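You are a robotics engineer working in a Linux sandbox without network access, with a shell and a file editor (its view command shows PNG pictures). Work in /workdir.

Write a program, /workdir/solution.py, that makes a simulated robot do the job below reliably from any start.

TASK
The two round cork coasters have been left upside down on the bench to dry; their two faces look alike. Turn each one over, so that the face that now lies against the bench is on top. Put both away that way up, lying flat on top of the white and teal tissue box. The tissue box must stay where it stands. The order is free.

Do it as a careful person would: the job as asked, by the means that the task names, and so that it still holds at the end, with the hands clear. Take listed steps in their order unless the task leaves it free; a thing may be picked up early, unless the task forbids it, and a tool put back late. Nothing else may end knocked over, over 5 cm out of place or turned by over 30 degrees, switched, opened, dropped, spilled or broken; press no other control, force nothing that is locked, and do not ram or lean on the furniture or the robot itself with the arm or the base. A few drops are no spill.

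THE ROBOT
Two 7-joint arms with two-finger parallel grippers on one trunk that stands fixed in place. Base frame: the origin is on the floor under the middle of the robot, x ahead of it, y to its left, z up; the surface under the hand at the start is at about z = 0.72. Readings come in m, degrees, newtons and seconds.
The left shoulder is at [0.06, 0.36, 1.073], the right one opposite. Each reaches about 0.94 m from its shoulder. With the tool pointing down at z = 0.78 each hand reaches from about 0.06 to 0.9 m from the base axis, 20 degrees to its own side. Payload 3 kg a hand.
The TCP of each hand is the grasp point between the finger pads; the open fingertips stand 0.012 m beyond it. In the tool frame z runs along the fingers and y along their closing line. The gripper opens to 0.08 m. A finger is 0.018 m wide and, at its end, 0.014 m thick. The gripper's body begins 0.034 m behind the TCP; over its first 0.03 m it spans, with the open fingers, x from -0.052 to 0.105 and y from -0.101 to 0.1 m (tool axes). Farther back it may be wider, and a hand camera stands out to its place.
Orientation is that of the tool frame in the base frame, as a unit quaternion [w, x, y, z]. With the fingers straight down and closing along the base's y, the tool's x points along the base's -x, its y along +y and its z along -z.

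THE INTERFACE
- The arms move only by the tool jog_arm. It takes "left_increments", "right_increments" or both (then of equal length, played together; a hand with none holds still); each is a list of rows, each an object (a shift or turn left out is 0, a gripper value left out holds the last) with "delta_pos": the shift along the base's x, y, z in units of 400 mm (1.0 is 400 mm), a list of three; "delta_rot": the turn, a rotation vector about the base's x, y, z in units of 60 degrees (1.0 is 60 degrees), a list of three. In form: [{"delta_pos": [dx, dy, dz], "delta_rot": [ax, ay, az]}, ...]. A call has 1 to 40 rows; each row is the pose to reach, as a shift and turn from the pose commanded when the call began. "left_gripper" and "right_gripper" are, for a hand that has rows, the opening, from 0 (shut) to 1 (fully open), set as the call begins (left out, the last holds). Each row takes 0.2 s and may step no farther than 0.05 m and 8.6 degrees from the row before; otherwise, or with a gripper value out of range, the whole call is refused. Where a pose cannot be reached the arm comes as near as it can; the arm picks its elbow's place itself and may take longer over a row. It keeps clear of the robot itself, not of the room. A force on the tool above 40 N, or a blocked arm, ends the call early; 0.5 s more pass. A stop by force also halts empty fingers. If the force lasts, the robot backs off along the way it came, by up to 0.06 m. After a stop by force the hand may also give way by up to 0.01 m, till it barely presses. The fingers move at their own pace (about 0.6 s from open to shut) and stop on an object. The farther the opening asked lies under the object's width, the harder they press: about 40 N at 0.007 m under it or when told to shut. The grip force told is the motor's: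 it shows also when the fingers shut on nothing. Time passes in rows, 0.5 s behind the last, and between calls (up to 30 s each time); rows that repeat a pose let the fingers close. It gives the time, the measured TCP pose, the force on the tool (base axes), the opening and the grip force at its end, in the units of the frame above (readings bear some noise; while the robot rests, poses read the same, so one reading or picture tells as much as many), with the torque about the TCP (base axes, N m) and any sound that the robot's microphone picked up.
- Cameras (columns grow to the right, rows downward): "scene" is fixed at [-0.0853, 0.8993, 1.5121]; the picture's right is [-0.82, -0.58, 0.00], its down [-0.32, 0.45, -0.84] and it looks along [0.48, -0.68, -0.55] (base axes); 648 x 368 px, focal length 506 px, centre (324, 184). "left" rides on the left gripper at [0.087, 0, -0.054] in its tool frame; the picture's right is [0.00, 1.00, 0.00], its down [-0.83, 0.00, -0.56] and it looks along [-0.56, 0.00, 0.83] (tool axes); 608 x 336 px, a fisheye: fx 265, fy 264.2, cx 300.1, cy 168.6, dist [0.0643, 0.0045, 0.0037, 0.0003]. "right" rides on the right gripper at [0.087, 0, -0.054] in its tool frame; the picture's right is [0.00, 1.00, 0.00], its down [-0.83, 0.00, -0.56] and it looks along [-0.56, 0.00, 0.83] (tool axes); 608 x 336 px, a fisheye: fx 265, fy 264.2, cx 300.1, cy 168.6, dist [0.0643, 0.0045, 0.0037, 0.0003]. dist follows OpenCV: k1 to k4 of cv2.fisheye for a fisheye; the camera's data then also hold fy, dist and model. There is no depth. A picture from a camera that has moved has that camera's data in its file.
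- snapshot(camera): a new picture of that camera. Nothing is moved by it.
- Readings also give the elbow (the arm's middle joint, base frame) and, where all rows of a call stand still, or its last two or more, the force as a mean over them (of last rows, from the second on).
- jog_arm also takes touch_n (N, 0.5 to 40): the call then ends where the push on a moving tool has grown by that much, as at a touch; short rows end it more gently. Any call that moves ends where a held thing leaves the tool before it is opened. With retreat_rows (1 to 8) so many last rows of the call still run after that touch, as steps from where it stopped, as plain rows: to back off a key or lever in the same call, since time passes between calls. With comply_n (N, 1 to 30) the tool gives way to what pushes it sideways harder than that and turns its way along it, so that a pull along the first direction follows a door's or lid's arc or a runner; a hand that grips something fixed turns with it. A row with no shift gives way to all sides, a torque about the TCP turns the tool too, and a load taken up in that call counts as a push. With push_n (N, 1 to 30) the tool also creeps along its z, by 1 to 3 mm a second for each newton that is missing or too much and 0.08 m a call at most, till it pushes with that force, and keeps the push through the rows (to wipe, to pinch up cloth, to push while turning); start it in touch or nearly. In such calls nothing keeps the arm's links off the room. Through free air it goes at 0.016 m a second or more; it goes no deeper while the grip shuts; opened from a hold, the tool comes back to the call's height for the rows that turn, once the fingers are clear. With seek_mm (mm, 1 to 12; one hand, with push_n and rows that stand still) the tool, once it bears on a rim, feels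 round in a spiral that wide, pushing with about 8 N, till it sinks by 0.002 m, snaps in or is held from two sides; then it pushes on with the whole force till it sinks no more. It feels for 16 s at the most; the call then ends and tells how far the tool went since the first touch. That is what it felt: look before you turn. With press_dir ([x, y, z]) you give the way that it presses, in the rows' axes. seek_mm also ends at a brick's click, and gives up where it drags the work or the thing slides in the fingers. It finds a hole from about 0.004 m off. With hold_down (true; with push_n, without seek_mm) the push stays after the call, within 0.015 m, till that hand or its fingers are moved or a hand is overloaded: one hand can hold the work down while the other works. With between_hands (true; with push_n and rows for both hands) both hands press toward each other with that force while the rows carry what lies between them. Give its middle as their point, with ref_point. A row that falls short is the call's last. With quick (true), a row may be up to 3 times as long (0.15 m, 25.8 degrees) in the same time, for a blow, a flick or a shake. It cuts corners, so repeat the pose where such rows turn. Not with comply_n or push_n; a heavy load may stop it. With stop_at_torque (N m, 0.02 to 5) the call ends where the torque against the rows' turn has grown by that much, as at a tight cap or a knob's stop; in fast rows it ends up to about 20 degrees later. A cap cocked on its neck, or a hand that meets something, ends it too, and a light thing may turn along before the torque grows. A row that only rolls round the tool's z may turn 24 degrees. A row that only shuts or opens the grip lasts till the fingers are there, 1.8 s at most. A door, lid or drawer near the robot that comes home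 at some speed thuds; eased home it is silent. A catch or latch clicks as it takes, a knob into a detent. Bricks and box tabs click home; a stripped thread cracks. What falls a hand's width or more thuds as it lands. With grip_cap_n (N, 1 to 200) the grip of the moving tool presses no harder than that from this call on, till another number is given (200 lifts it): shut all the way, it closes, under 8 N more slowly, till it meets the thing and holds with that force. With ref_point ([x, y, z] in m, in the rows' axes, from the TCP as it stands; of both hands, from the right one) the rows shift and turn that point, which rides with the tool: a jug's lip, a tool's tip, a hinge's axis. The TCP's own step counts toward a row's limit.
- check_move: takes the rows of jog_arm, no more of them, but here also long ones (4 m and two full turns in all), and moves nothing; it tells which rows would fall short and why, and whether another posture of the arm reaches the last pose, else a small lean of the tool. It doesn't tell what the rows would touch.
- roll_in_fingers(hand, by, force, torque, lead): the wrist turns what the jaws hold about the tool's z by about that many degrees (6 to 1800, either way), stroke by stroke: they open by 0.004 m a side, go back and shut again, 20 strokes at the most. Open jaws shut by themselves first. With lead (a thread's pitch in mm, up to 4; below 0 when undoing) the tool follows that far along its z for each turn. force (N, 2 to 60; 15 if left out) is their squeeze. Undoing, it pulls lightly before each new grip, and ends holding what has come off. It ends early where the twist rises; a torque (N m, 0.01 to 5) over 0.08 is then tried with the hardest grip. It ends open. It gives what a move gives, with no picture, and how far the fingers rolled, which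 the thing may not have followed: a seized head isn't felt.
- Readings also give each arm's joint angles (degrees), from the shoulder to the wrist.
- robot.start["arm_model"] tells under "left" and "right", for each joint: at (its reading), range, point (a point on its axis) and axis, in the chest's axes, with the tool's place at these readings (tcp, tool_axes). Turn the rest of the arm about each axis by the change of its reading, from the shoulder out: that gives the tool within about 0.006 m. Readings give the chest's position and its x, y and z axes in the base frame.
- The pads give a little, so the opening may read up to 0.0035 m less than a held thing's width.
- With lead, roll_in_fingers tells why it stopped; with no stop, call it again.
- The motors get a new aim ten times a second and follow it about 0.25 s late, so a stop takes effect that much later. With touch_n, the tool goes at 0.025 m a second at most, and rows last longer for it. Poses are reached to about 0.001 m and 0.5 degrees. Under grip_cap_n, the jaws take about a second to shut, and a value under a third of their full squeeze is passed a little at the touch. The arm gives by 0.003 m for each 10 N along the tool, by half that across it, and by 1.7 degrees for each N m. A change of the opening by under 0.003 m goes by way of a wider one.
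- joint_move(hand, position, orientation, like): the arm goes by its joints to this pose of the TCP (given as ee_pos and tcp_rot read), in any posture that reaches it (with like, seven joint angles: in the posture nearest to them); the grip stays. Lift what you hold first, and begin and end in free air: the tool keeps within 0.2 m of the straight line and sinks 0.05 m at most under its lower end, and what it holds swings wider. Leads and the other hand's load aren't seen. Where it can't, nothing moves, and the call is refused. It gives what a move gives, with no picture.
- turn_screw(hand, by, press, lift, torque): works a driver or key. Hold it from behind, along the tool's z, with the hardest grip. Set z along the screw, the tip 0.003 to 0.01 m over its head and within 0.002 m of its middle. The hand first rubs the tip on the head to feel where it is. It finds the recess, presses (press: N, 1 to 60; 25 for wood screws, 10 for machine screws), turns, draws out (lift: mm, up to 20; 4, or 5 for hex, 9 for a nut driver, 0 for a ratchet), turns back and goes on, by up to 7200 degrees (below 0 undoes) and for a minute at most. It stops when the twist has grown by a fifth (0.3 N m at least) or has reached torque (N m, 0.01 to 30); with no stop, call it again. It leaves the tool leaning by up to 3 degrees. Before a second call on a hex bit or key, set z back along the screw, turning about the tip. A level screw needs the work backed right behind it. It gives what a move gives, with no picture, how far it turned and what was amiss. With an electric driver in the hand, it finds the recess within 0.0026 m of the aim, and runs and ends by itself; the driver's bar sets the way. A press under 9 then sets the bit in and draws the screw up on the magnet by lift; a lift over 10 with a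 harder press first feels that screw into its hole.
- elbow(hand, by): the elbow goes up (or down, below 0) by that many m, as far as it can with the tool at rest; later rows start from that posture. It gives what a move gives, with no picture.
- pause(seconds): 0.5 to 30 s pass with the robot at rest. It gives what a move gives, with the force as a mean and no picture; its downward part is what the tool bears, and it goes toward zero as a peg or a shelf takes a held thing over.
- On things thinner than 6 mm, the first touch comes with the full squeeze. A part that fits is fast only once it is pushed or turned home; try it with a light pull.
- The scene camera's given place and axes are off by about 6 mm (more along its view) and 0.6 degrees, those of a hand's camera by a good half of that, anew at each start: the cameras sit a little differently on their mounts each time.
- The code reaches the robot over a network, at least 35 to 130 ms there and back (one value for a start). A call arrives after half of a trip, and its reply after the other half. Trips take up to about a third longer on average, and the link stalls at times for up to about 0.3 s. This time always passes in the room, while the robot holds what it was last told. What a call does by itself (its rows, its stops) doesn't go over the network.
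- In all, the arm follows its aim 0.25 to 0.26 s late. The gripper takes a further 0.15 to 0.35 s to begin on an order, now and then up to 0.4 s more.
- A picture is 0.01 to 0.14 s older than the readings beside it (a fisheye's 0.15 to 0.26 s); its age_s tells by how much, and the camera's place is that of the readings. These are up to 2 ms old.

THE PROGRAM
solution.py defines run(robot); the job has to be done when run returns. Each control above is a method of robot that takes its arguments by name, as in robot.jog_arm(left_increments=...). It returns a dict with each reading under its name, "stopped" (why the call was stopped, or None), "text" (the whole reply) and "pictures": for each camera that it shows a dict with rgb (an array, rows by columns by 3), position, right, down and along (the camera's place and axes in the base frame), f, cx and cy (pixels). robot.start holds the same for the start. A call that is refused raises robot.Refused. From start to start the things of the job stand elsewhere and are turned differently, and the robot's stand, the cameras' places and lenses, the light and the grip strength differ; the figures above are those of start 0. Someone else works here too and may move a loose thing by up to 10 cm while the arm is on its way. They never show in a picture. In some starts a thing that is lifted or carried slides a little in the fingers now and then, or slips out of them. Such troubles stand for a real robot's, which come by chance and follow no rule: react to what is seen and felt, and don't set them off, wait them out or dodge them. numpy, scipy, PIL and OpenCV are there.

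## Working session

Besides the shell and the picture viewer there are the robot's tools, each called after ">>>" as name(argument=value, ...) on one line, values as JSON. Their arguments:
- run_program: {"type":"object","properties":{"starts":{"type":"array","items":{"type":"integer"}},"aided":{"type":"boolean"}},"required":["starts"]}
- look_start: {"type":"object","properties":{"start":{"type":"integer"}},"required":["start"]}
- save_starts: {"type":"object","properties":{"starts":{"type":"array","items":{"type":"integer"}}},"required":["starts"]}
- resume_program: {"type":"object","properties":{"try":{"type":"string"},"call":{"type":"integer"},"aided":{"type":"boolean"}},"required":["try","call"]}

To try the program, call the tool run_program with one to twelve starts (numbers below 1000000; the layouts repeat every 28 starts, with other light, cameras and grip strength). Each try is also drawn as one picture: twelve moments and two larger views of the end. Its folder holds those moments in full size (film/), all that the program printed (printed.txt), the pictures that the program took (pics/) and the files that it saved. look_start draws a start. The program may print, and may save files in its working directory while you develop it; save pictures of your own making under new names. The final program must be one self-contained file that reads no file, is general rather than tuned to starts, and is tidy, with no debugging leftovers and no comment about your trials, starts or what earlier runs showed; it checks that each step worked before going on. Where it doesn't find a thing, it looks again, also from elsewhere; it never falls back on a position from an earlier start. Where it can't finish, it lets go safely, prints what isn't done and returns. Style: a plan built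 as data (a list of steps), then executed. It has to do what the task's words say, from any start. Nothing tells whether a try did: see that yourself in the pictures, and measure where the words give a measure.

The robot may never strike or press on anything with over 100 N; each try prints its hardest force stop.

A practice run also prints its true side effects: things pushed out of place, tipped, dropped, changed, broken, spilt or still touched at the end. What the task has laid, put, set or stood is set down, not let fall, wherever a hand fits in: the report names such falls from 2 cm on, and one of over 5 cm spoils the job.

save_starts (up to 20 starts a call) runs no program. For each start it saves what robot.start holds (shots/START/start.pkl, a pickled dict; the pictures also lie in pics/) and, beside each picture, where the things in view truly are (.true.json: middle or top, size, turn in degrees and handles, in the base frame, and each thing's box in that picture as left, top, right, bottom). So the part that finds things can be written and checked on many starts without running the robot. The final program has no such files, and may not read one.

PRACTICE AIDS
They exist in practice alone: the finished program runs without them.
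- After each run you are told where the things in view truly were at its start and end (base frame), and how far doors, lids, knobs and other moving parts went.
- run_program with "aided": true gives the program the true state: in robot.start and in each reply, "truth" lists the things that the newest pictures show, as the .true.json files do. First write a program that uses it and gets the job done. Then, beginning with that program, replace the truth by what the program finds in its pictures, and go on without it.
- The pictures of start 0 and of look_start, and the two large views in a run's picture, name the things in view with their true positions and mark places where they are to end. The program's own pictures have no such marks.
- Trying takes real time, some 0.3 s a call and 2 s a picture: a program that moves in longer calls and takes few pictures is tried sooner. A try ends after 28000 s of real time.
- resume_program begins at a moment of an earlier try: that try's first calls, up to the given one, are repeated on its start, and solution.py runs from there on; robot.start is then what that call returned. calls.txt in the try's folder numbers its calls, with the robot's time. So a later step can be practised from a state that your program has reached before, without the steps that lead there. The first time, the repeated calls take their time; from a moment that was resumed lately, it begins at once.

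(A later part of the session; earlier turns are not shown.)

View /workdir/view/all0.png

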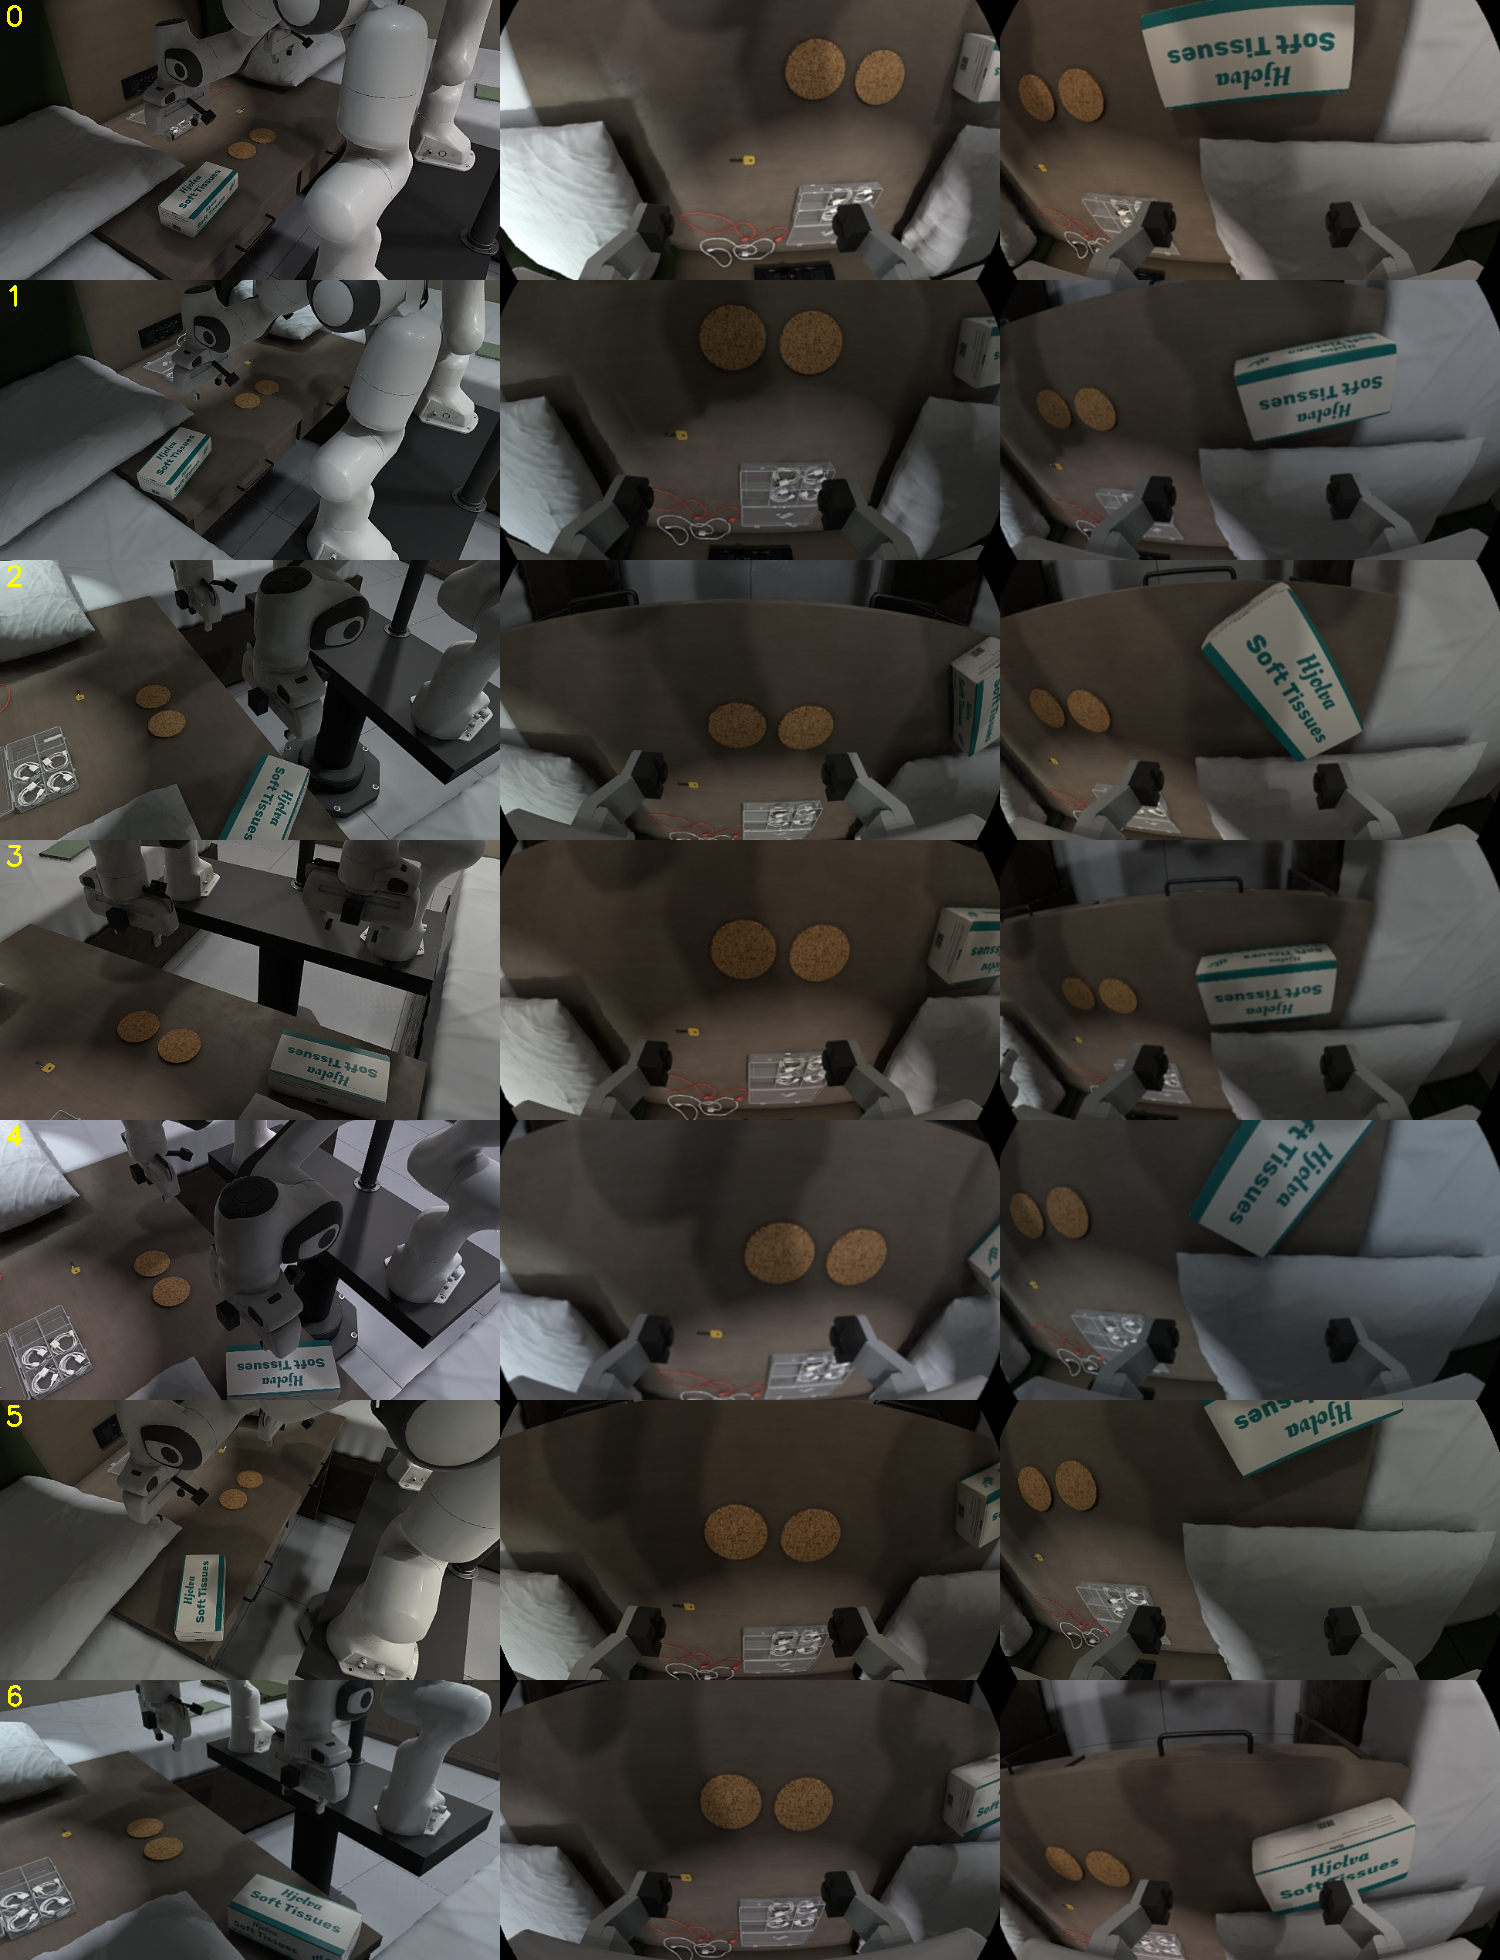

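View /workdir/view/all1.png

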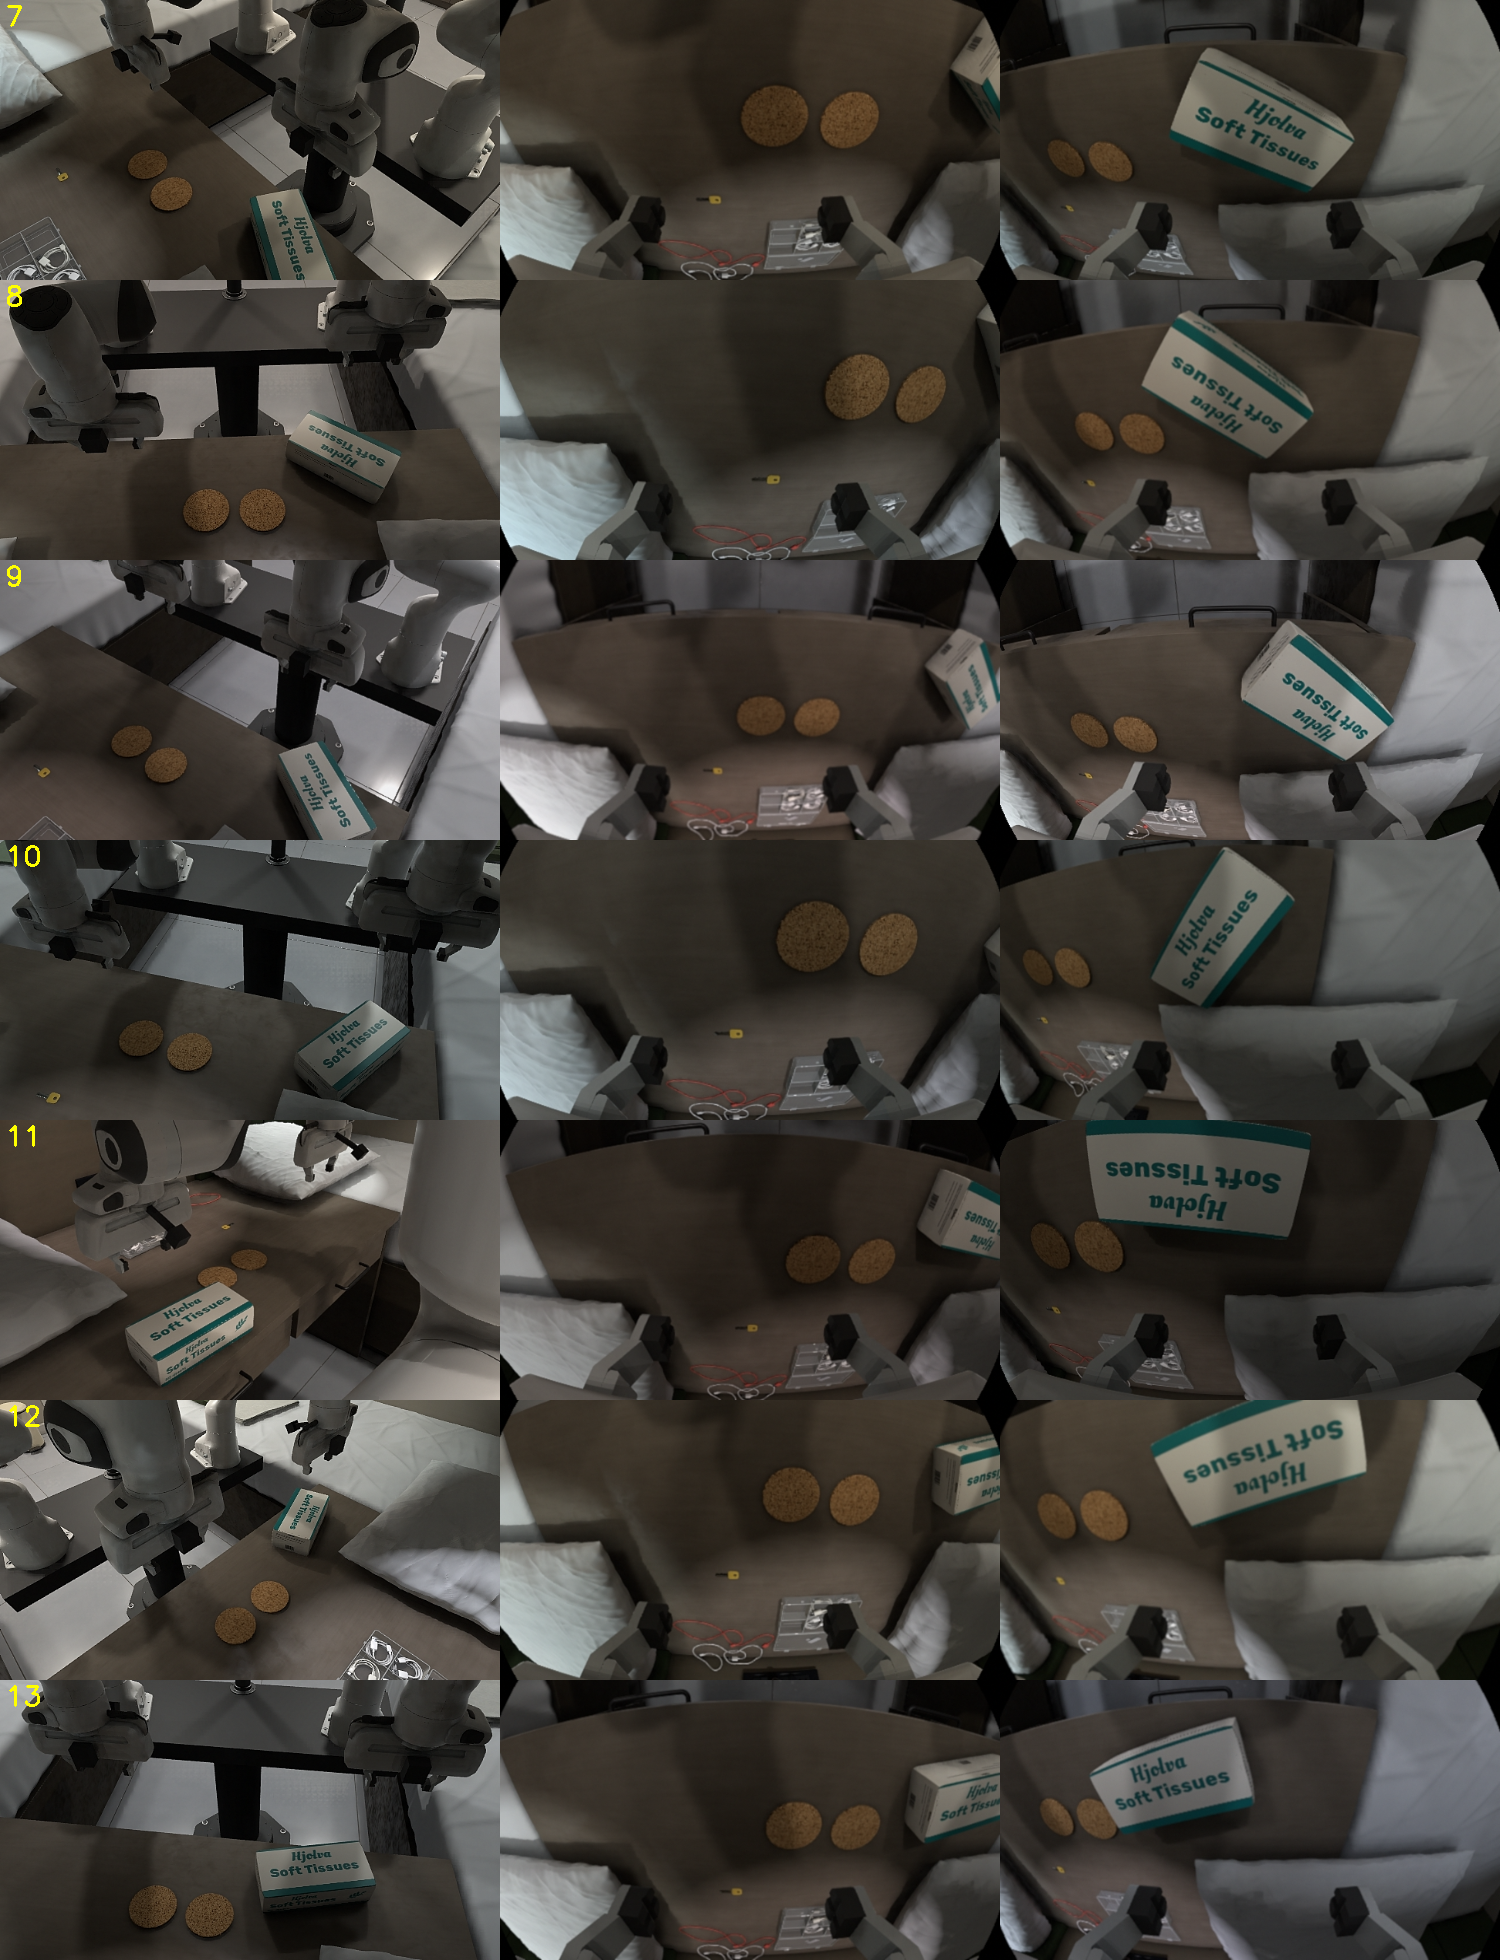

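```bash
cd /workdir; python3 -c "import mujoco; print(mujoco.__version__)"; python3 -c "
import importlib.metadata as m
print(sorted(d.metadata['Name'] for d in m.distributions()))"; free -g
```

```text
3.10.0
['PyOpenGL', 'absl-py', 'etils', 'fsspec', 'glfw', 'importlib_resources', 'mujoco', 'numpy', 'opencv-python-headless', 'pillow', 'scipy', 'typing_extensions', 'zipp']
               total        used        free      shared  buff/cache   available
Mem:               3           0           3           0           0           3
Swap:              0           0           0
```

```bash
cd /workdir; mkdir -p dev; cat > dev/cam.py <<'EOF'
import numpy as np, cv2, pickle, json
def axes(p): return np.array([p['right'],p['down'],p['along']],float)
def project(p,P):
    P=np.asarray(P,float); q=(P-np.asarray(p['position']))@axes(p).T
    if 'dist' in p:
        r=np.hypot(q[...,0],q[...,1]); th=np.arctan2(r,q[...,2]); k=p['dist']; t2=th*th
        td=th*(1+t2*(k[0]+t2*(k[1]+t2*(k[2]+t2*k[3])))); s=td/np.maximum(r,1e-9)
        return np.stack([p['cx']+p['f']*q[...,0]*s,p['cy']+p['fy']*q[...,1]*s],-1)
    return np.stack([p['cx']+p['f']*q[...,0]/q[...,2],p['cy']+p['f']*q[...,1]/q[...,2]],-1)
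def rays(p,uv):
    uv=np.asarray(uv,float)
    x=(uv[...,0]-p['cx'])/p['f']; y=(uv[...,1]-p['cy'])/p.get('fy',p['f'])
    if 'dist' in p:
        td=np.hypot(x,y); th=td.copy(); k=p['dist']
        for _ in range(12):
            t2=th*th; th=td/(1+t2*(k[0]+t2*(k[1]+t2*(k[2]+t2*k[3]))))
        s=np.sin(th)/np.maximum(td,1e-9); q=np.stack([x*s,y*s,np.cos(th)],-1)
    else:
        q=np.stack([x,y,np.ones_like(x)],-1); q/=np.linalg.norm(q,axis=-1,keepdims=True)
    return q@axes(p)
def ortho(p,z,x0,x1,y0,y1,res):
    xs=np.arange(x1,x0,-res); ys=np.arange(y1,y0,-res)
    X,Y=np.meshgrid(xs,ys,indexing='ij'); P=np.stack([X,Y,np.full_like(X,z)],-1)
    uv=project(p,P).astype(np.float32)
    return cv2.remap(p['rgb'],uv[...,0],uv[...,1],cv2.INTER_LINEAR)
def grid(im,x1,y1,res,step=0.1):
    im=im.copy()
    for x in np.arange(-0.5,1.5,step):
        r=int(round((x1-x)/res)); cv2.line(im,(0,r),(im.shape[1],r),(255,255,0),1); cv2.putText(im,f'{x:.1f}',(2,r-2),0,0.4,(255,255,0))
    for y in np.arange(-1,1,step):
        c=int(round((y1-y)/res)); cv2.line(im,(c,0),(c,im.shape[0]),(255,255,0),1); cv2.putText(im,f'{y:.1f}',(c+2,12),0,0.4,(255,255,0))
    return im
def start(i): return pickle.load(open(f'/workdir/shots/{i}/start.pkl','rb'))
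def load(path):
    p=json.load(open(path.replace('.png','.json'))); p['rgb']=cv2.imread(path)[:,:,::-1].copy(); return p
def gamma(im,g=0.6): return (255*(im/255.)**g).astype(np.uint8)
EOF
cd dev; python3 -c "
from cam import *
a=[]
for i,z in ((8,0.74),(3,0.74)):
    s=start(i); im=grid(gamma(ortho(s['pictures']['scene'],z,-0.2,0.8,-0.7,0.7,0.0015)),0.8,0.7,0.0015); a.append(im)
cv2.imwrite('../view/a.png',np.vstack(a)[:,:,::-1])
a=[]
for i,c in ((9,'right'),(9,'left')):
    s=start(i); im=grid(gamma(ortho(s['pictures'][c],0.72,0.25,1.15,-0.7,0.8,0.0015)),1.15,0.8,0.0015); a.append(im)
cv2.imwrite('../view/b.png',np.vstack(a)[:,:,::-1])
"
```

```text
(no output)
```

View /workdir/view/a.png

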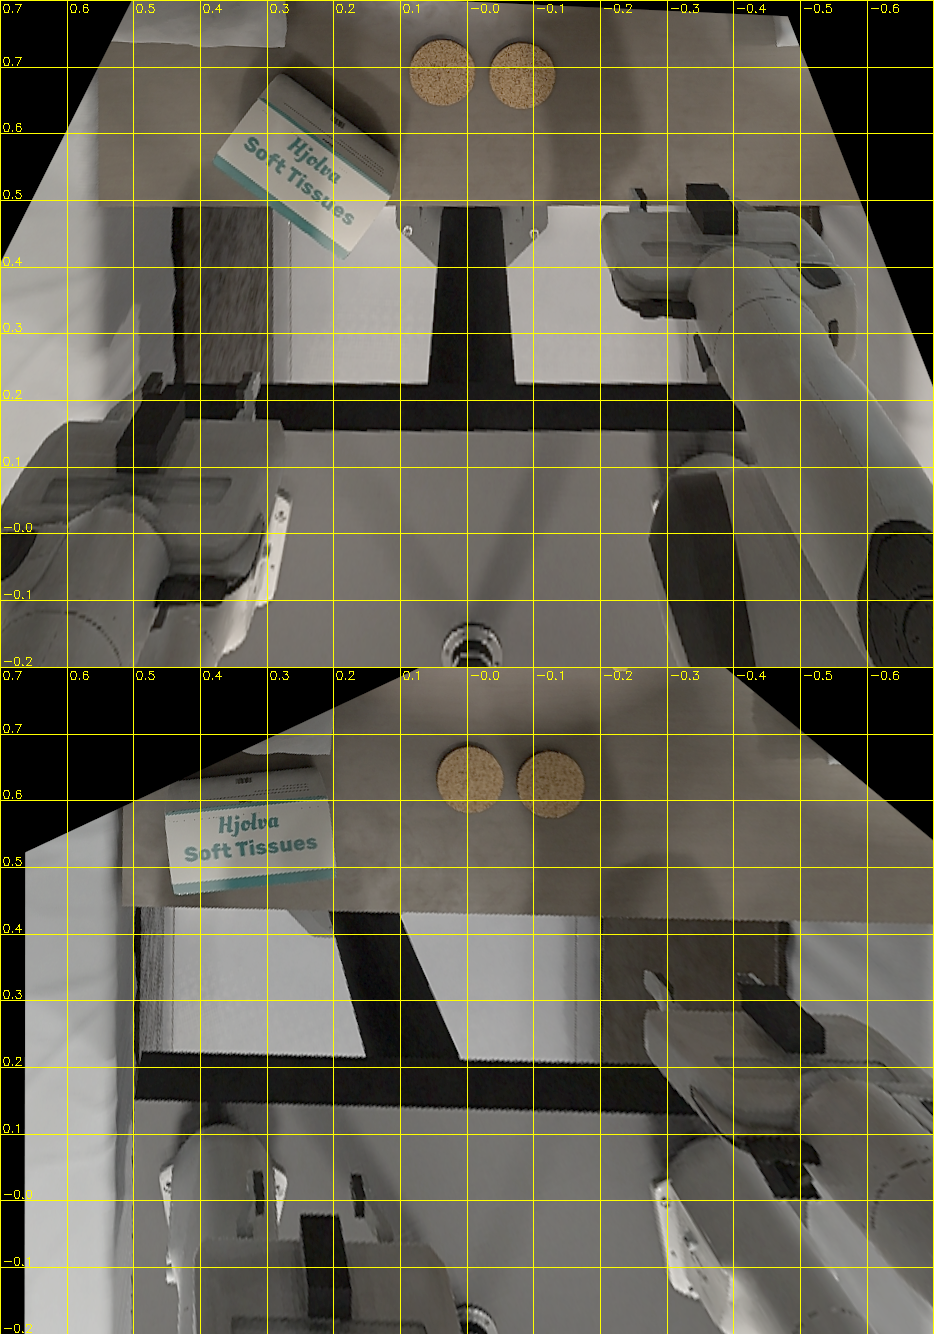

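View /workdir/view/b.png

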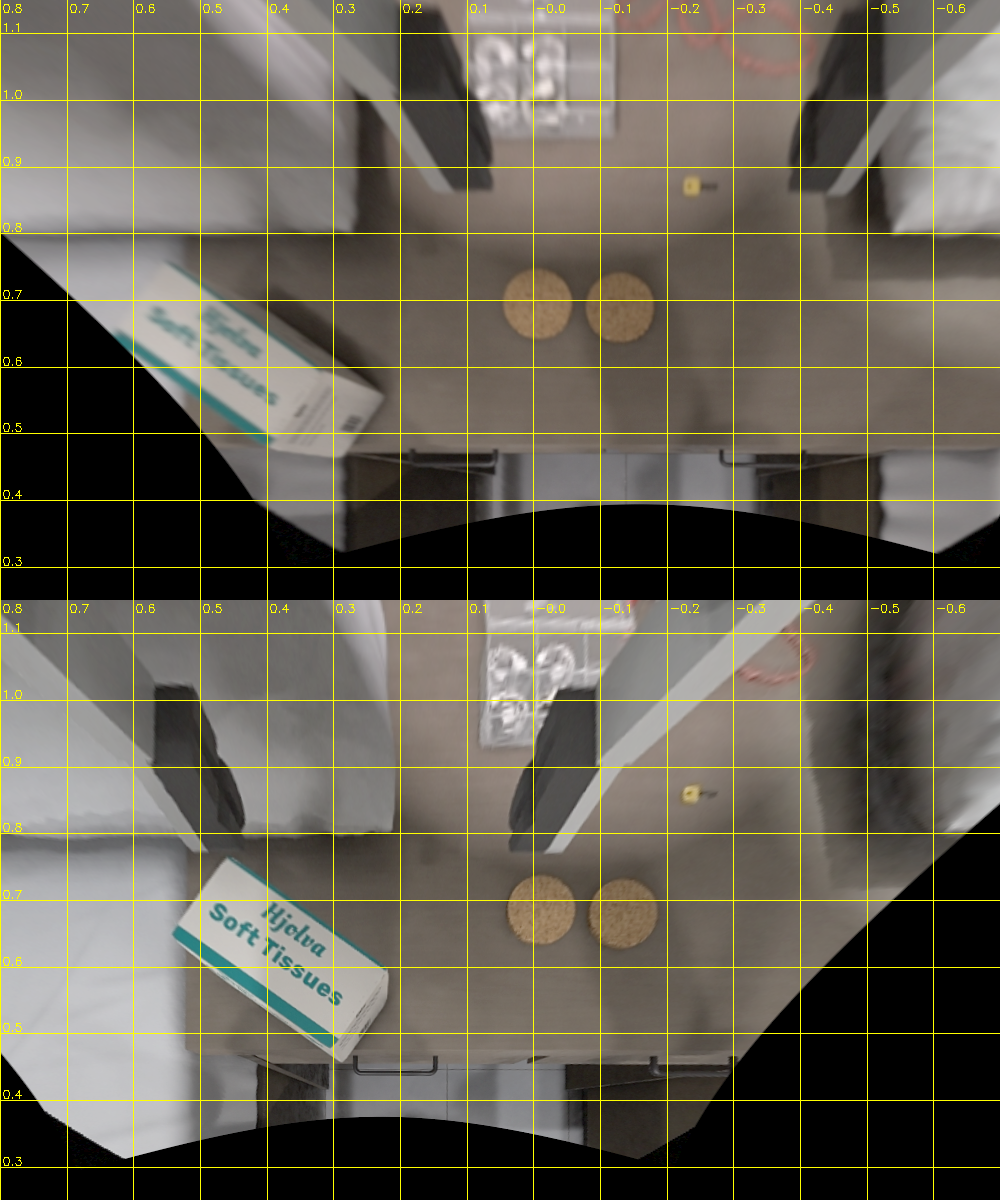

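```bash
cd /workdir/dev; cat > kin.py <<'EOF'
import numpy as np
from scipy.spatial.transform import Rotation as Rot
def rod(a,t):
    K=np.array([[0,-a[2],a[1]],[a[2],0,-a[0]],[-a[1],a[0],0]]); return np.eye(3)+np.sin(t)*K+(1-np.cos(t))*K@K
class Kin:
    def __init__(s,start,hand):
        m=start['arm_model'][hand]; c=np.array(start['chest position'])
        s.at=np.array(m['at']); s.rng=np.array(m['range']); s.pt=np.array(m['point'])+c
        s.ax=np.array(m['axis']); s.ax/=np.linalg.norm(s.ax,axis=1,keepdims=True)
        s.tcp=np.array(m['tcp'])+c; s.R=np.array(m['tool_axes']).T
    def fk(s,q):
        R=np.eye(3); t=np.zeros(3); P=[];A=[]
        for i in range(7):
            P.append(R@s.pt[i]+t); A.append(R@s.ax[i])
            r=rod(s.ax[i],np.radians(q[i]-s.at[i])); t=t+R@(s.pt[i]-r@s.pt[i]); R=R@r
        return R@s.tcp+t,R@s.R,np.array(P),np.array(A)
    def ik(s,p,R,q0,it=60,center=0.05):
        q=np.array(q0,float); mid=s.rng.mean(1); half=(s.rng[:,1]-s.rng[:,0])/2
        for k in range(it):
            pp,RR,P,A=s.fk(q)
            e=np.r_[p-pp,0.3*Rot.from_matrix(R@RR.T).as_rotvec()]
            J=np.vstack([np.cross(A,pp-P).T,0.3*A.T])
            Ji=J.T@np.linalg.inv(J@J.T+1e-4*np.eye(6))
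            u=(q-mid)/half; g=-center*u**5*4 if k<it-10 else 0*u
            d=Ji@e+(np.eye(7)-Ji@J)@g; d*=min(1,0.3/max(abs(d).max(),1e-9))
            q=np.clip(q+np.degrees(d),s.rng[:,0],s.rng[:,1])
        return q,np.linalg.norm(e)
def side(heading,pitch,cam):
    h=np.radians(heading);b=np.radians(pitch)
    z=np.array([np.cos(h)*np.cos(b),np.sin(h)*np.cos(b),-np.sin(b)]); x=cam*np.array([-np.sin(h),np.cos(h),0])
    return np.array([x,np.cross(z,x),z]).T
EOF
python3 -c "
from kin import *; from cam import start
np.set_printoptions(precision=2,suppress=True,linewidth=200)
s=start(0); k=Kin(s,'left'); rng=np.random.default_rng(0)
def sols(p,R):
    out=[]
    for t in range(12):
        q0=k.at+rng.normal(0,[40,20,40,20,80,40,90]) 
        q,e=k.ik(np.array(p),R,np.clip(q0,k.rng[:,0],k.rng[:,1]))
        if e<1e-3:
            m=np.minimum(q-k.rng[:,0],k.rng[:,1]-q).min(); P=k.fk(q)[2]
            if P[3][2]>1.0: out.append((m,q,P[3],P[5]))
    out.sort(key=lambda a:-a[0]); return out[:1]
for x in (0.355,0.455):
  for y in (-0.15,0.0):
    for h in (-20,0,20):
      for cam in (1,-1):
        for o in sols([x,y,0.755],side(h,20,cam)): print(x,y,h,cam,round(o[0]),o[1].round(),o[2],o[3])
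"
```

```text
0.355 -0.15 -20 1 36 [  55.   43.   15.  123. -128.   68.   71.] [0.2  0.12 1.25] [ 0.21 -0.07  0.9 ]
0.355 -0.15 -20 -1 47 [  92.   45.  -21.  121. -117.   49.  -98.] [0.08 0.08 1.24] [ 0.2  -0.08  0.91]
0.355 -0.15 0 1 51 [ 72.  46.   3. 114. -98.  68.  68.] [0.14 0.09 1.23] [ 0.19 -0.12  0.9 ]
0.355 -0.15 0 -1 52 [  63.   47.   12.  114. -102.   73. -113.] [0.17 0.1  1.23] [ 0.19 -0.12  0.9 ]
0.355 -0.15 20 1 48 [ 79.  51.  -2. 102. -73.  74.  62.] [0.12 0.07 1.21] [ 0.18 -0.17  0.9 ]
0.355 -0.15 20 -1 43 [  54.   56.   27.  102.  -91.   92. -116.] [0.21 0.09 1.19] [ 0.18 -0.17  0.9 ]
0.355 0.0 -20 1 26 [  49.   34.   14.  146. -138.   75.   84.] [0.21 0.16 1.29] [0.2  0.07 0.91]
0.355 0.0 -20 -1 29 [  62.   34.    3.  145. -135.   70.  -92.] [0.17 0.14 1.29] [0.2  0.06 0.91]
0.355 0.0 0 1 35 [  49.   38.   19.  139. -114.   78.   81.] [0.21 0.15 1.28] [0.19 0.01 0.91]
0.355 0.0 0 -1 36 [  83.   37.  -12.  138. -105.   61.  -94.] [0.11 0.11 1.28] [0.19 0.01 0.91]
0.355 0.0 20 1 42 [ 78.  39.  -6. 130. -82.  67.  77.] [0.12 0.1  1.27] [ 0.19 -0.04  0.91]
0.355 0.0 20 -1 45 [  48.   42.   23.  129.  -93.   85. -102.] [0.22 0.14 1.26] [ 0.19 -0.04  0.91]
0.455 -0.15 -20 1 31 [  57.   46.    4.  114. -133.   57.   72.] [0.21 0.12 1.24] [ 0.31 -0.07  0.9 ]
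0.455 -0.15 -20 -1 39 [  85.   51.  -26.  111. -125.   42.  -95.] [0.12 0.07 1.22] [ 0.3  -0.09  0.91]
0.455 -0.15 0 1 50 [  58.   49.    7.  107. -109.   65.   64.] [0.21 0.11 1.22] [ 0.29 -0.11  0.9 ]
0.455 -0.15 0 -1 50 [  64.   49.    0.  107. -105.   62. -115.] [0.19 0.1  1.22] [ 0.29 -0.11  0.9 ]
0.455 -0.15 20 1 44 [ 72.  55.  -6.  95. -78.  68.  58.] [0.16 0.07 1.19] [ 0.28 -0.16  0.9 ]
0.455 -0.15 20 -1 44 [  63.   55.    5.   95.  -85.   74. -121.] [0.19 0.08 1.19] [ 0.28 -0.16  0.9 ]
0.455 0.0 -20 1 12 [  29.   38.   19.  138. -152.   70.   76.] [0.27 0.21 1.27] [0.31 0.08 0.91]
0.455 0.0 -20 -1 14 [  38.   37.   11.  137. -150.   68. -100.] [0.25 0.19 1.28] [0.31 0.07 0.91]
0.455 0.0 0 1 38 [  33.   41.   21.  132. -126.   75.   74.] [0.27 0.19 1.26] [0.29 0.02 0.91]
0.455 0.0 0 -1 46 [  92.   47.  -34.  128. -110.   44.  -91.] [0.1  0.08 1.24] [0.29 0.   0.91]
0.455 0.0 20 1 49 [  28.   48.   32.  123. -109.   88.   70.] [0.29 0.19 1.23] [ 0.29 -0.03  0.9 ]
0.455 0.0 20 -1 51 [  33.   46.   27.  123. -106.   84. -109.] [0.27 0.18 1.24] [ 0.29 -0.03  0.9 ]
```

```bash
cd /workdir/dev; python3 -c "
from kin import *; from cam import start
np.set_printoptions(precision=2,suppress=True,linewidth=200)
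s=start(0); k=Kin(s,'left'); rng=np.random.default_rng(0)
def follow(q,p0,h0,p1,h1,cam):
    m=99
    for t in np.linspace(0,1,12):
        q,e=k.ik(p0+(p1-p0)*t,side(h0+(h1-h0)*t,20,cam),q,it=25)
        m=min(m,np.minimum(q-k.rng[:,0],k.rng[:,1]-q).min())
    return q,e,m
for cam,q7 in ((-1,-115),(1,64)):
  print('cam',cam)
  p0=np.array([0.45,-0.1,0.86]); q0,e=k.ik(p0,side(0,20,cam),[60,45,0,110,-105,62,q7])
  for c in ((0.45,0.18),(0.45,0.43),(0.55,0.2),(0.55,0.32),(0.57,0.46),(0.61,0.16),(0.63,0.35)):
    row=[]
    for h in range(-15,151,15):
        d=np.array([np.cos(np.radians(h)),np.sin(np.radians(h))])
        p=np.r_[np.array(c)-0.12*d,0.83]
        q,e,m=follow(q0,p0,0,p,h,cam)
        row.append(f'{h}:{m:3.0f}' if e<2e-3 else f'{h}: --')
        if h==75: qq=q
    print(c,' '.join(row),qq.round())
"
```

```text
cam -1
(0.45, 0.18) -15: -- 0:  3 15: 13 30: 24 45: 37 60: 49 75: 50 90: 50 105: 45 120: 37 135: 28 150: 19 [  58.   39.   -0.  110.  -44.   92. -112.]
(0.45, 0.43) -15: -- 0: -- 15: -- 30: -- 45:  6 60: 17 75: 28 90: 39 105: 47 120: 49 135: 50 150: 44 [  50.   22.  -15.  146.  -64.   70. -105.]
(0.55, 0.2) -15: -- 0: 12 15: 20 30: 30 45: 42 60: 50 75: 50 90: 44 105: 31 120: -- 135: -- 150: -- [  54.   45.   -6.  101.  -48.   89. -120.]
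(0.55, 0.32) -15:  0 0:  5 15:  9 30: 17 45: 28 60: 40 75: 48 90: 50 105: 47 120: 36 135: -- 150: -- [  51.   35.  -12.  120.  -55.   77. -116.]
(0.57, 0.46) -15:  0 0:  0 15:  4 30: 14 45: 21 60: 30 75: 39 90: 46 105: 49 120: 42 135: 28 150: -- [  46.   32.  -23.  131.  -68.   64. -114.]
(0.61, 0.16) -15: -- 0: 24 15: 31 30: 42 45: 50 60: 50 75: 44 90: 27 105: -- 120: -- 135: -- 150: -- [  52.   55.   -5.   82.  -49.   94. -127.]
(0.63, 0.35) -15: -- 0: -- 15: 19 30: 27 45: 36 60: 44 75: 49 90: 49 105: 36 120: -- 135: -- 150: -- [  46.   41.  -17.  110.  -58.   73. -123.]
cam 1
(0.45, 0.18) -15: -- 0:  3 15: 13 30: 24 45: 36 60: 49 75: 50 90: 50 105: 43 120: 34 135: 26 150: 18 [ 69.  40. -13. 111. -38.  87.  64.]
(0.45, 0.43) -15: -- 0: -- 15: -- 30: -- 45:  6 60: 17 75: 28 90: 39 105: 47 120: 49 135: 45 150: 39 [ 57.  23. -22. 146. -62.  67.  74.]
(0.55, 0.2) -15: -- 0: 11 15: 19 30: 30 45: 42 60: 50 75: 50 90: 43 105: 30 120: -- 135: -- 150: -- [ 62.  46. -15. 101. -43.  85.  57.]
(0.55, 0.32) -15: -- 0: -- 15:  8 30: 17 45: 28 60: 40 75: 48 90: 50 105: 44 120: 34 135: -- 150: -- [ 58.  37. -20. 120. -52.  74.  62.]
(0.57, 0.46) -15: -- 0: -- 15: -- 30: 12 45: 21 60: 30 75: 39 90: 46 105: 49 120: 40 135: 27 150: -- [ 49.  32. -27. 131. -66.  62.  65.]
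(0.61, 0.16) -15: -- 0: 23 15: 31 30: 42 45: 50 60: 50 75: 43 90: 27 105: -- 120: -- 135: -- 150: -- [ 57.  56. -13.  82. -44.  91.  50.]
(0.63, 0.35) -15: -- 0: -- 15: 16 30: 26 45: 36 60: 44 75: 49 90: 47 105: 35 120: -- 135: -- 150: -- [ 51.  42. -22. 111. -55.  71.  56.]
```

```bash
cd /workdir/dev; cat > base.py <<'EOF'
import numpy as np, cv2, pickle
from scipy.spatial.transform import Rotation as Rot
np.set_printoptions(precision=4,suppress=True,linewidth=200)
def unit(h): return np.array([np.cos(np.radians(h)),np.sin(np.radians(h)),0.0])
UP=np.array([0,0,1.0])
def side(heading,pitch,cam):
    b=np.radians(pitch); z=unit(heading)*np.cos(b)-UP*np.sin(b); x=cam*unit(heading+90)
    return np.array([x,np.cross(z,x),z]).T
def down(heading=0,back=0):
    b=np.radians(back); z=-UP*np.cos(b)-unit(heading)*np.sin(b); y=unit(heading+90)
    return np.array([np.cross(y,z),y,z]).T
class Rig:
    def __init__(s,robot): s.robot=robot; s.last=robot.start; s.n=0
    def pose(s,h):
        w,x,y,z=s.last[h+'_tcp_rot']; return np.array(s.last[h+'_ee_pos']),Rot.from_quat([x,y,z,w]).as_matrix()
    def show(s,h,tag=''):
        l=s.last; print(tag,h,'t',l['time'],l[h+'_ee_pos'],l[h+'_tcp_rot'],'F',l[h+'_wrist_force'],'w',l[h+'_grip_width'],l[h+'_grasp_force'],l[h+'_joint angles'],'stop',l['stopped'])
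    def go(s,h,way,speed=0.2,turn=40,grip=None,**kw):
        p,R=s.pose(h); poses=[]
        for p1,R1 in way:
            p1=p if p1 is None else np.array(p1,float); R1=R if R1 is None else R1
            rv=Rot.from_matrix(R1@R.T).as_rotvec()
            n=int(max(1,np.ceil(np.linalg.norm(p1-p)/speed/0.2),np.ceil(np.degrees(np.linalg.norm(rv))/turn/0.2)))
            poses+=[(p+(p1-p)*t,Rot.from_rotvec(rv*t).as_matrix()@R) for t in np.arange(1,n+1)/n]
            p,R=p1,R1
        while poses:
            p0,R0=s.pose(h); rows=[]
            while poses and len(rows)<40:
                rv=Rot.from_matrix(poses[0][1]@R0.T).as_rotvec(degrees=True)
                if np.linalg.norm(rv)>165: break
                rows.append({'delta_pos':((poses[0][0]-p0)/0.4).tolist(),'delta_rot':(rv/60).tolist()}); poses.pop(0)
            a={h+'_increments':rows}
            if grip is not None: a[h+'_gripper']=grip
            s.last=s.robot.jog_arm(**a,**kw)
            if s.last['stopped']: break
        s.show(h); return s.last['stopped']
    def snap(s,c):
        r=s.robot.snapshot(camera=c); return r['pictures'][c]
    def things(s,name): return [t for t in s.last['truth'] if t['name']==name]
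EOF
cat > e1.py <<'EOF'
def run(robot):
    g=Rig(robot); print(robot.start['truth'])
    cs=sorted([np.array(t['centre']) for t in g.things('coaster')],key=lambda c:c[1])
    c=cs[0]; edge=c[0]-0.207
    g.go('right',[([c[0]+0.05,-0.07,0.95],down(0,25))]); print(g.last['text']); print(g.last.keys(), g.last['pictures'].keys())
    r=robot.snapshot(camera='right'); print(r.keys(), r['text'])
    g.go('right',[([edge+0.1,-0.07,0.88],down(0,25))]); g.snap('right')
    g.go('right',[([c[0]+0.05,c[1],0.79],down(0,25))]); g.snap('right')
    g.go('right',[([c[0]+0.05,cs[1][1],0.79],down(0,25))]); g.snap('right')
    g.go('right',[([c[0]-0.11,c[1],0.76],down(0,0))],grip=0.7)
    g.go('right',[([c[0]-0.11,c[1],0.72],down(0,0))],touch_n=3,speed=0.02); print(g.last['text']); g.snap('right')
    g.go('right',[([c[0]-0.11,c[1],0.80],down(0,0))])
    g.go('left',[([0.45,0.12,0.95],down(0,0))])
    r=robot.check_move(left_increments=[{'delta_pos':[0,-0.3,0]}]); print(r)
    g.snap('scene'); g.snap('left')
EOF
cat > mk.sh <<'EOF'
#!/bin/bash
cat /workdir/dev/base.py /workdir/dev/$1 > /workdir/solution.py
EOF
chmod +x mk.sh; ./mk.sh e1.py
```

```text
(no output)
```

>>> run_program(starts=[0], aided=true)

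```text
start 0: the program ran to its end; ended at 14 s after 16 calls; force stops 1, the hardest at 40 N; side effects: none; picture: runs/003_start0/film.png
truly, at the start (base frame, m): coaster middle [0.587, -0.009, 0.723], turned -90.0 degrees; tissue box middle [0.518, 0.287, 0.756], turned -83.0 degrees; coaster middle [0.582, -0.13, 0.723], turned -90.0 degrees; room key middle [0.765, -0.25, 0.721], turned -90.0 degrees; left bench drawer middle [0.594, 0.198, 0.593], slid to 0.0 (shut 0.0, open 0.36); coiled ivory cable small plug middle [0.843, -0.035, 0.732], turned -177.0 degrees; front left coiled white cable wide plug middle [0.851, 0.05, 0.735], turned 25.0 degrees; right bench drawer middle [0.594, -0.399, 0.593], slid to 0.0 (shut 0.0, open 0.36)
truly, at the end (base frame, m): coaster middle [0.587, -0.009, 0.723], turned -90.0 degrees; tissue box middle [0.518, 0.287, 0.756], turned -83.0 degrees; coaster middle [0.61, -0.211, 0.723], turned -89.0 degrees; room key middle [0.765, -0.25, 0.721], turned -90.0 degrees; right bench drawer middle [0.594, -0.399, 0.593], slid to 0.0 (shut 0.0, open 0.36); coiled ivory cable small plug middle [0.843, -0.035, 0.732], turned -177.0 degrees; left bench drawer middle [0.594, 0.198, 0.593], slid to 0.0 (shut 0.0, open 0.36); coiled ivory cable middle [0.867, -0.018, 0.727]; front left coiled white cable wide plug middle [0.851, 0.05, 0.735], turned 25.0 degrees; coiled ivory cable wide plug middle [0.886, -0.027, 0.735], turned -162.0 degrees; front left coiled white cable middle [0.869, 0.045, 0.727]; clear organiser box middle [0.897, -0.02, 0.733], turned -90.0 degrees
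truly, parts that move: left bench drawer slides from 0 (shut) to 360 (open) mm: 0 at the start, 0 to 0 on the way, 0 at the end; right bench drawer slides from 0 (shut) to 360 (open) mm: 0 at the start, 0 to 0 on the way, 0 at the end; organiser box lid turns from 0 (shut) to 200 (open) degrees: 188.4 at the start, 188.4 to 188.4 on the way, 188.4 at the end
ne
{'stopped': None, 'text': 'left hand would fall short: row 1 (row 1: the arm would meet the other arm; short by 0.017 m and 0.0 degrees; no clear posture reaches the last pose from here; it does with the tool turned by [-15.0, 0.0, 0.0] degrees about the base axes)', 'left hand would fall short': 'row 1 (row 1: the arm would meet the other arm; short by 0.017 m and 0.0 degrees; no clear posture reaches the last pose from here; it does with the tool turned by [-15.0, 0.0, 0.0] degrees about the base axes)', 'truth': [{'name': 'coaster', 'centre': [0.587, -0.009, 0.723], 'size': [0.1, 0.1, 0.006], 'yaw': -90.0, 'tilt': 180, 'foot_top_z': [0.72, 0.726]}, {'name': 'tissue box', 'centre': [0.518, 0.287, 0.756], 'size': [0.232, 0.118, 0.072], 'yaw': -83.0, 'tilt': 0, 'foot_top_z': [0.72, 0.792]}, {'name': 'coaster', 'centre': [0.61, -0.211, 0.723], 'size': [0.1, 0.1, 0.006], 'yaw': -89.0, 'tilt': 180, 'foot_top_z': [0.72, 0.726]}, {'name': 'room key', 'centre': [0.765, -0.25, 0.721], 'size': [0.05, 0.023, 0.002], 'yaw': -90.0, 'tilt': 0, 'foot_top_z': [0.72, 0.722]}, {'name': 'right bench drawer', 'centre': [0.594, -0.399, 0.593], 'handles': [[0.365, -0.399, 0.615]], 'moves': 'slides', 'axis': [-1.0, 0.0, 0.0], 'now': 0.0, 'shut_open': [0.0, 0.36]}, {'name': 'coiled ivory cable small plug', 'centre': [0.843, -0.035, 0.732], 'size': [0.011, 0.006, 0.028], 'yaw': -177.0, 'tilt': 87, 'foot_top_z': [0.728, 0.737]}, {'name':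 'left bench drawer', 'centre': [0.594, 0.198, 0.593], 'handles': [[0.365, 0.198, 0.615]], 'moves': 'slides', 'axis': [-1.0, 0.0, 0.0], 'now': 0.0, 'shut_open': [0.0, 0.36]}, {'name': 'coiled ivory cable', 'centre': [0.867, -0.018, 0.727], 'corners': [[0.89, -0.037, 0.725], [0.883, 0.006, 0.732], [0.844, -0.003, 0.727], [0.851, -0.044, 0.727]], 'top_z': 0.734}, {'name': 'front left coiled white cable wide plug', 'centre': [0.851, 0.05, 0.735], 'size': [0.015, 0.008, 0.038], 'yaw': 25.0, 'tilt': 91, 'foot_top_z': [0.73, 0.74]}, {'name': 'coiled ivory cable wide plug', 'centre': [0.886, -0.027, 0.735], 'size': [0.015, 0.008, 0.038], 'yaw': -162.0, 'tilt': 93, 'foot_top_z': [0.73, 0.74]}, {'name': 'front left coiled white cable', 'centre': [0.869, 0.045, 0.727], 'corners': [[0.888, 0.067, 0.727], [0.848, 0.069, 0.725], [0.847, 0.027, 0.727], [0.888, 0.023, 0.731]], 'top_z': 0.734}, {'name': 'clear organiser box', 'centre': [0.897, -0.02, 0.733], 'size': [0.203, 0.132, 0.027], 'yaw': -90.0, 'tilt': 0, 'foot_top_z': [0.72, 0.747]}], 'pictures': {}}
```

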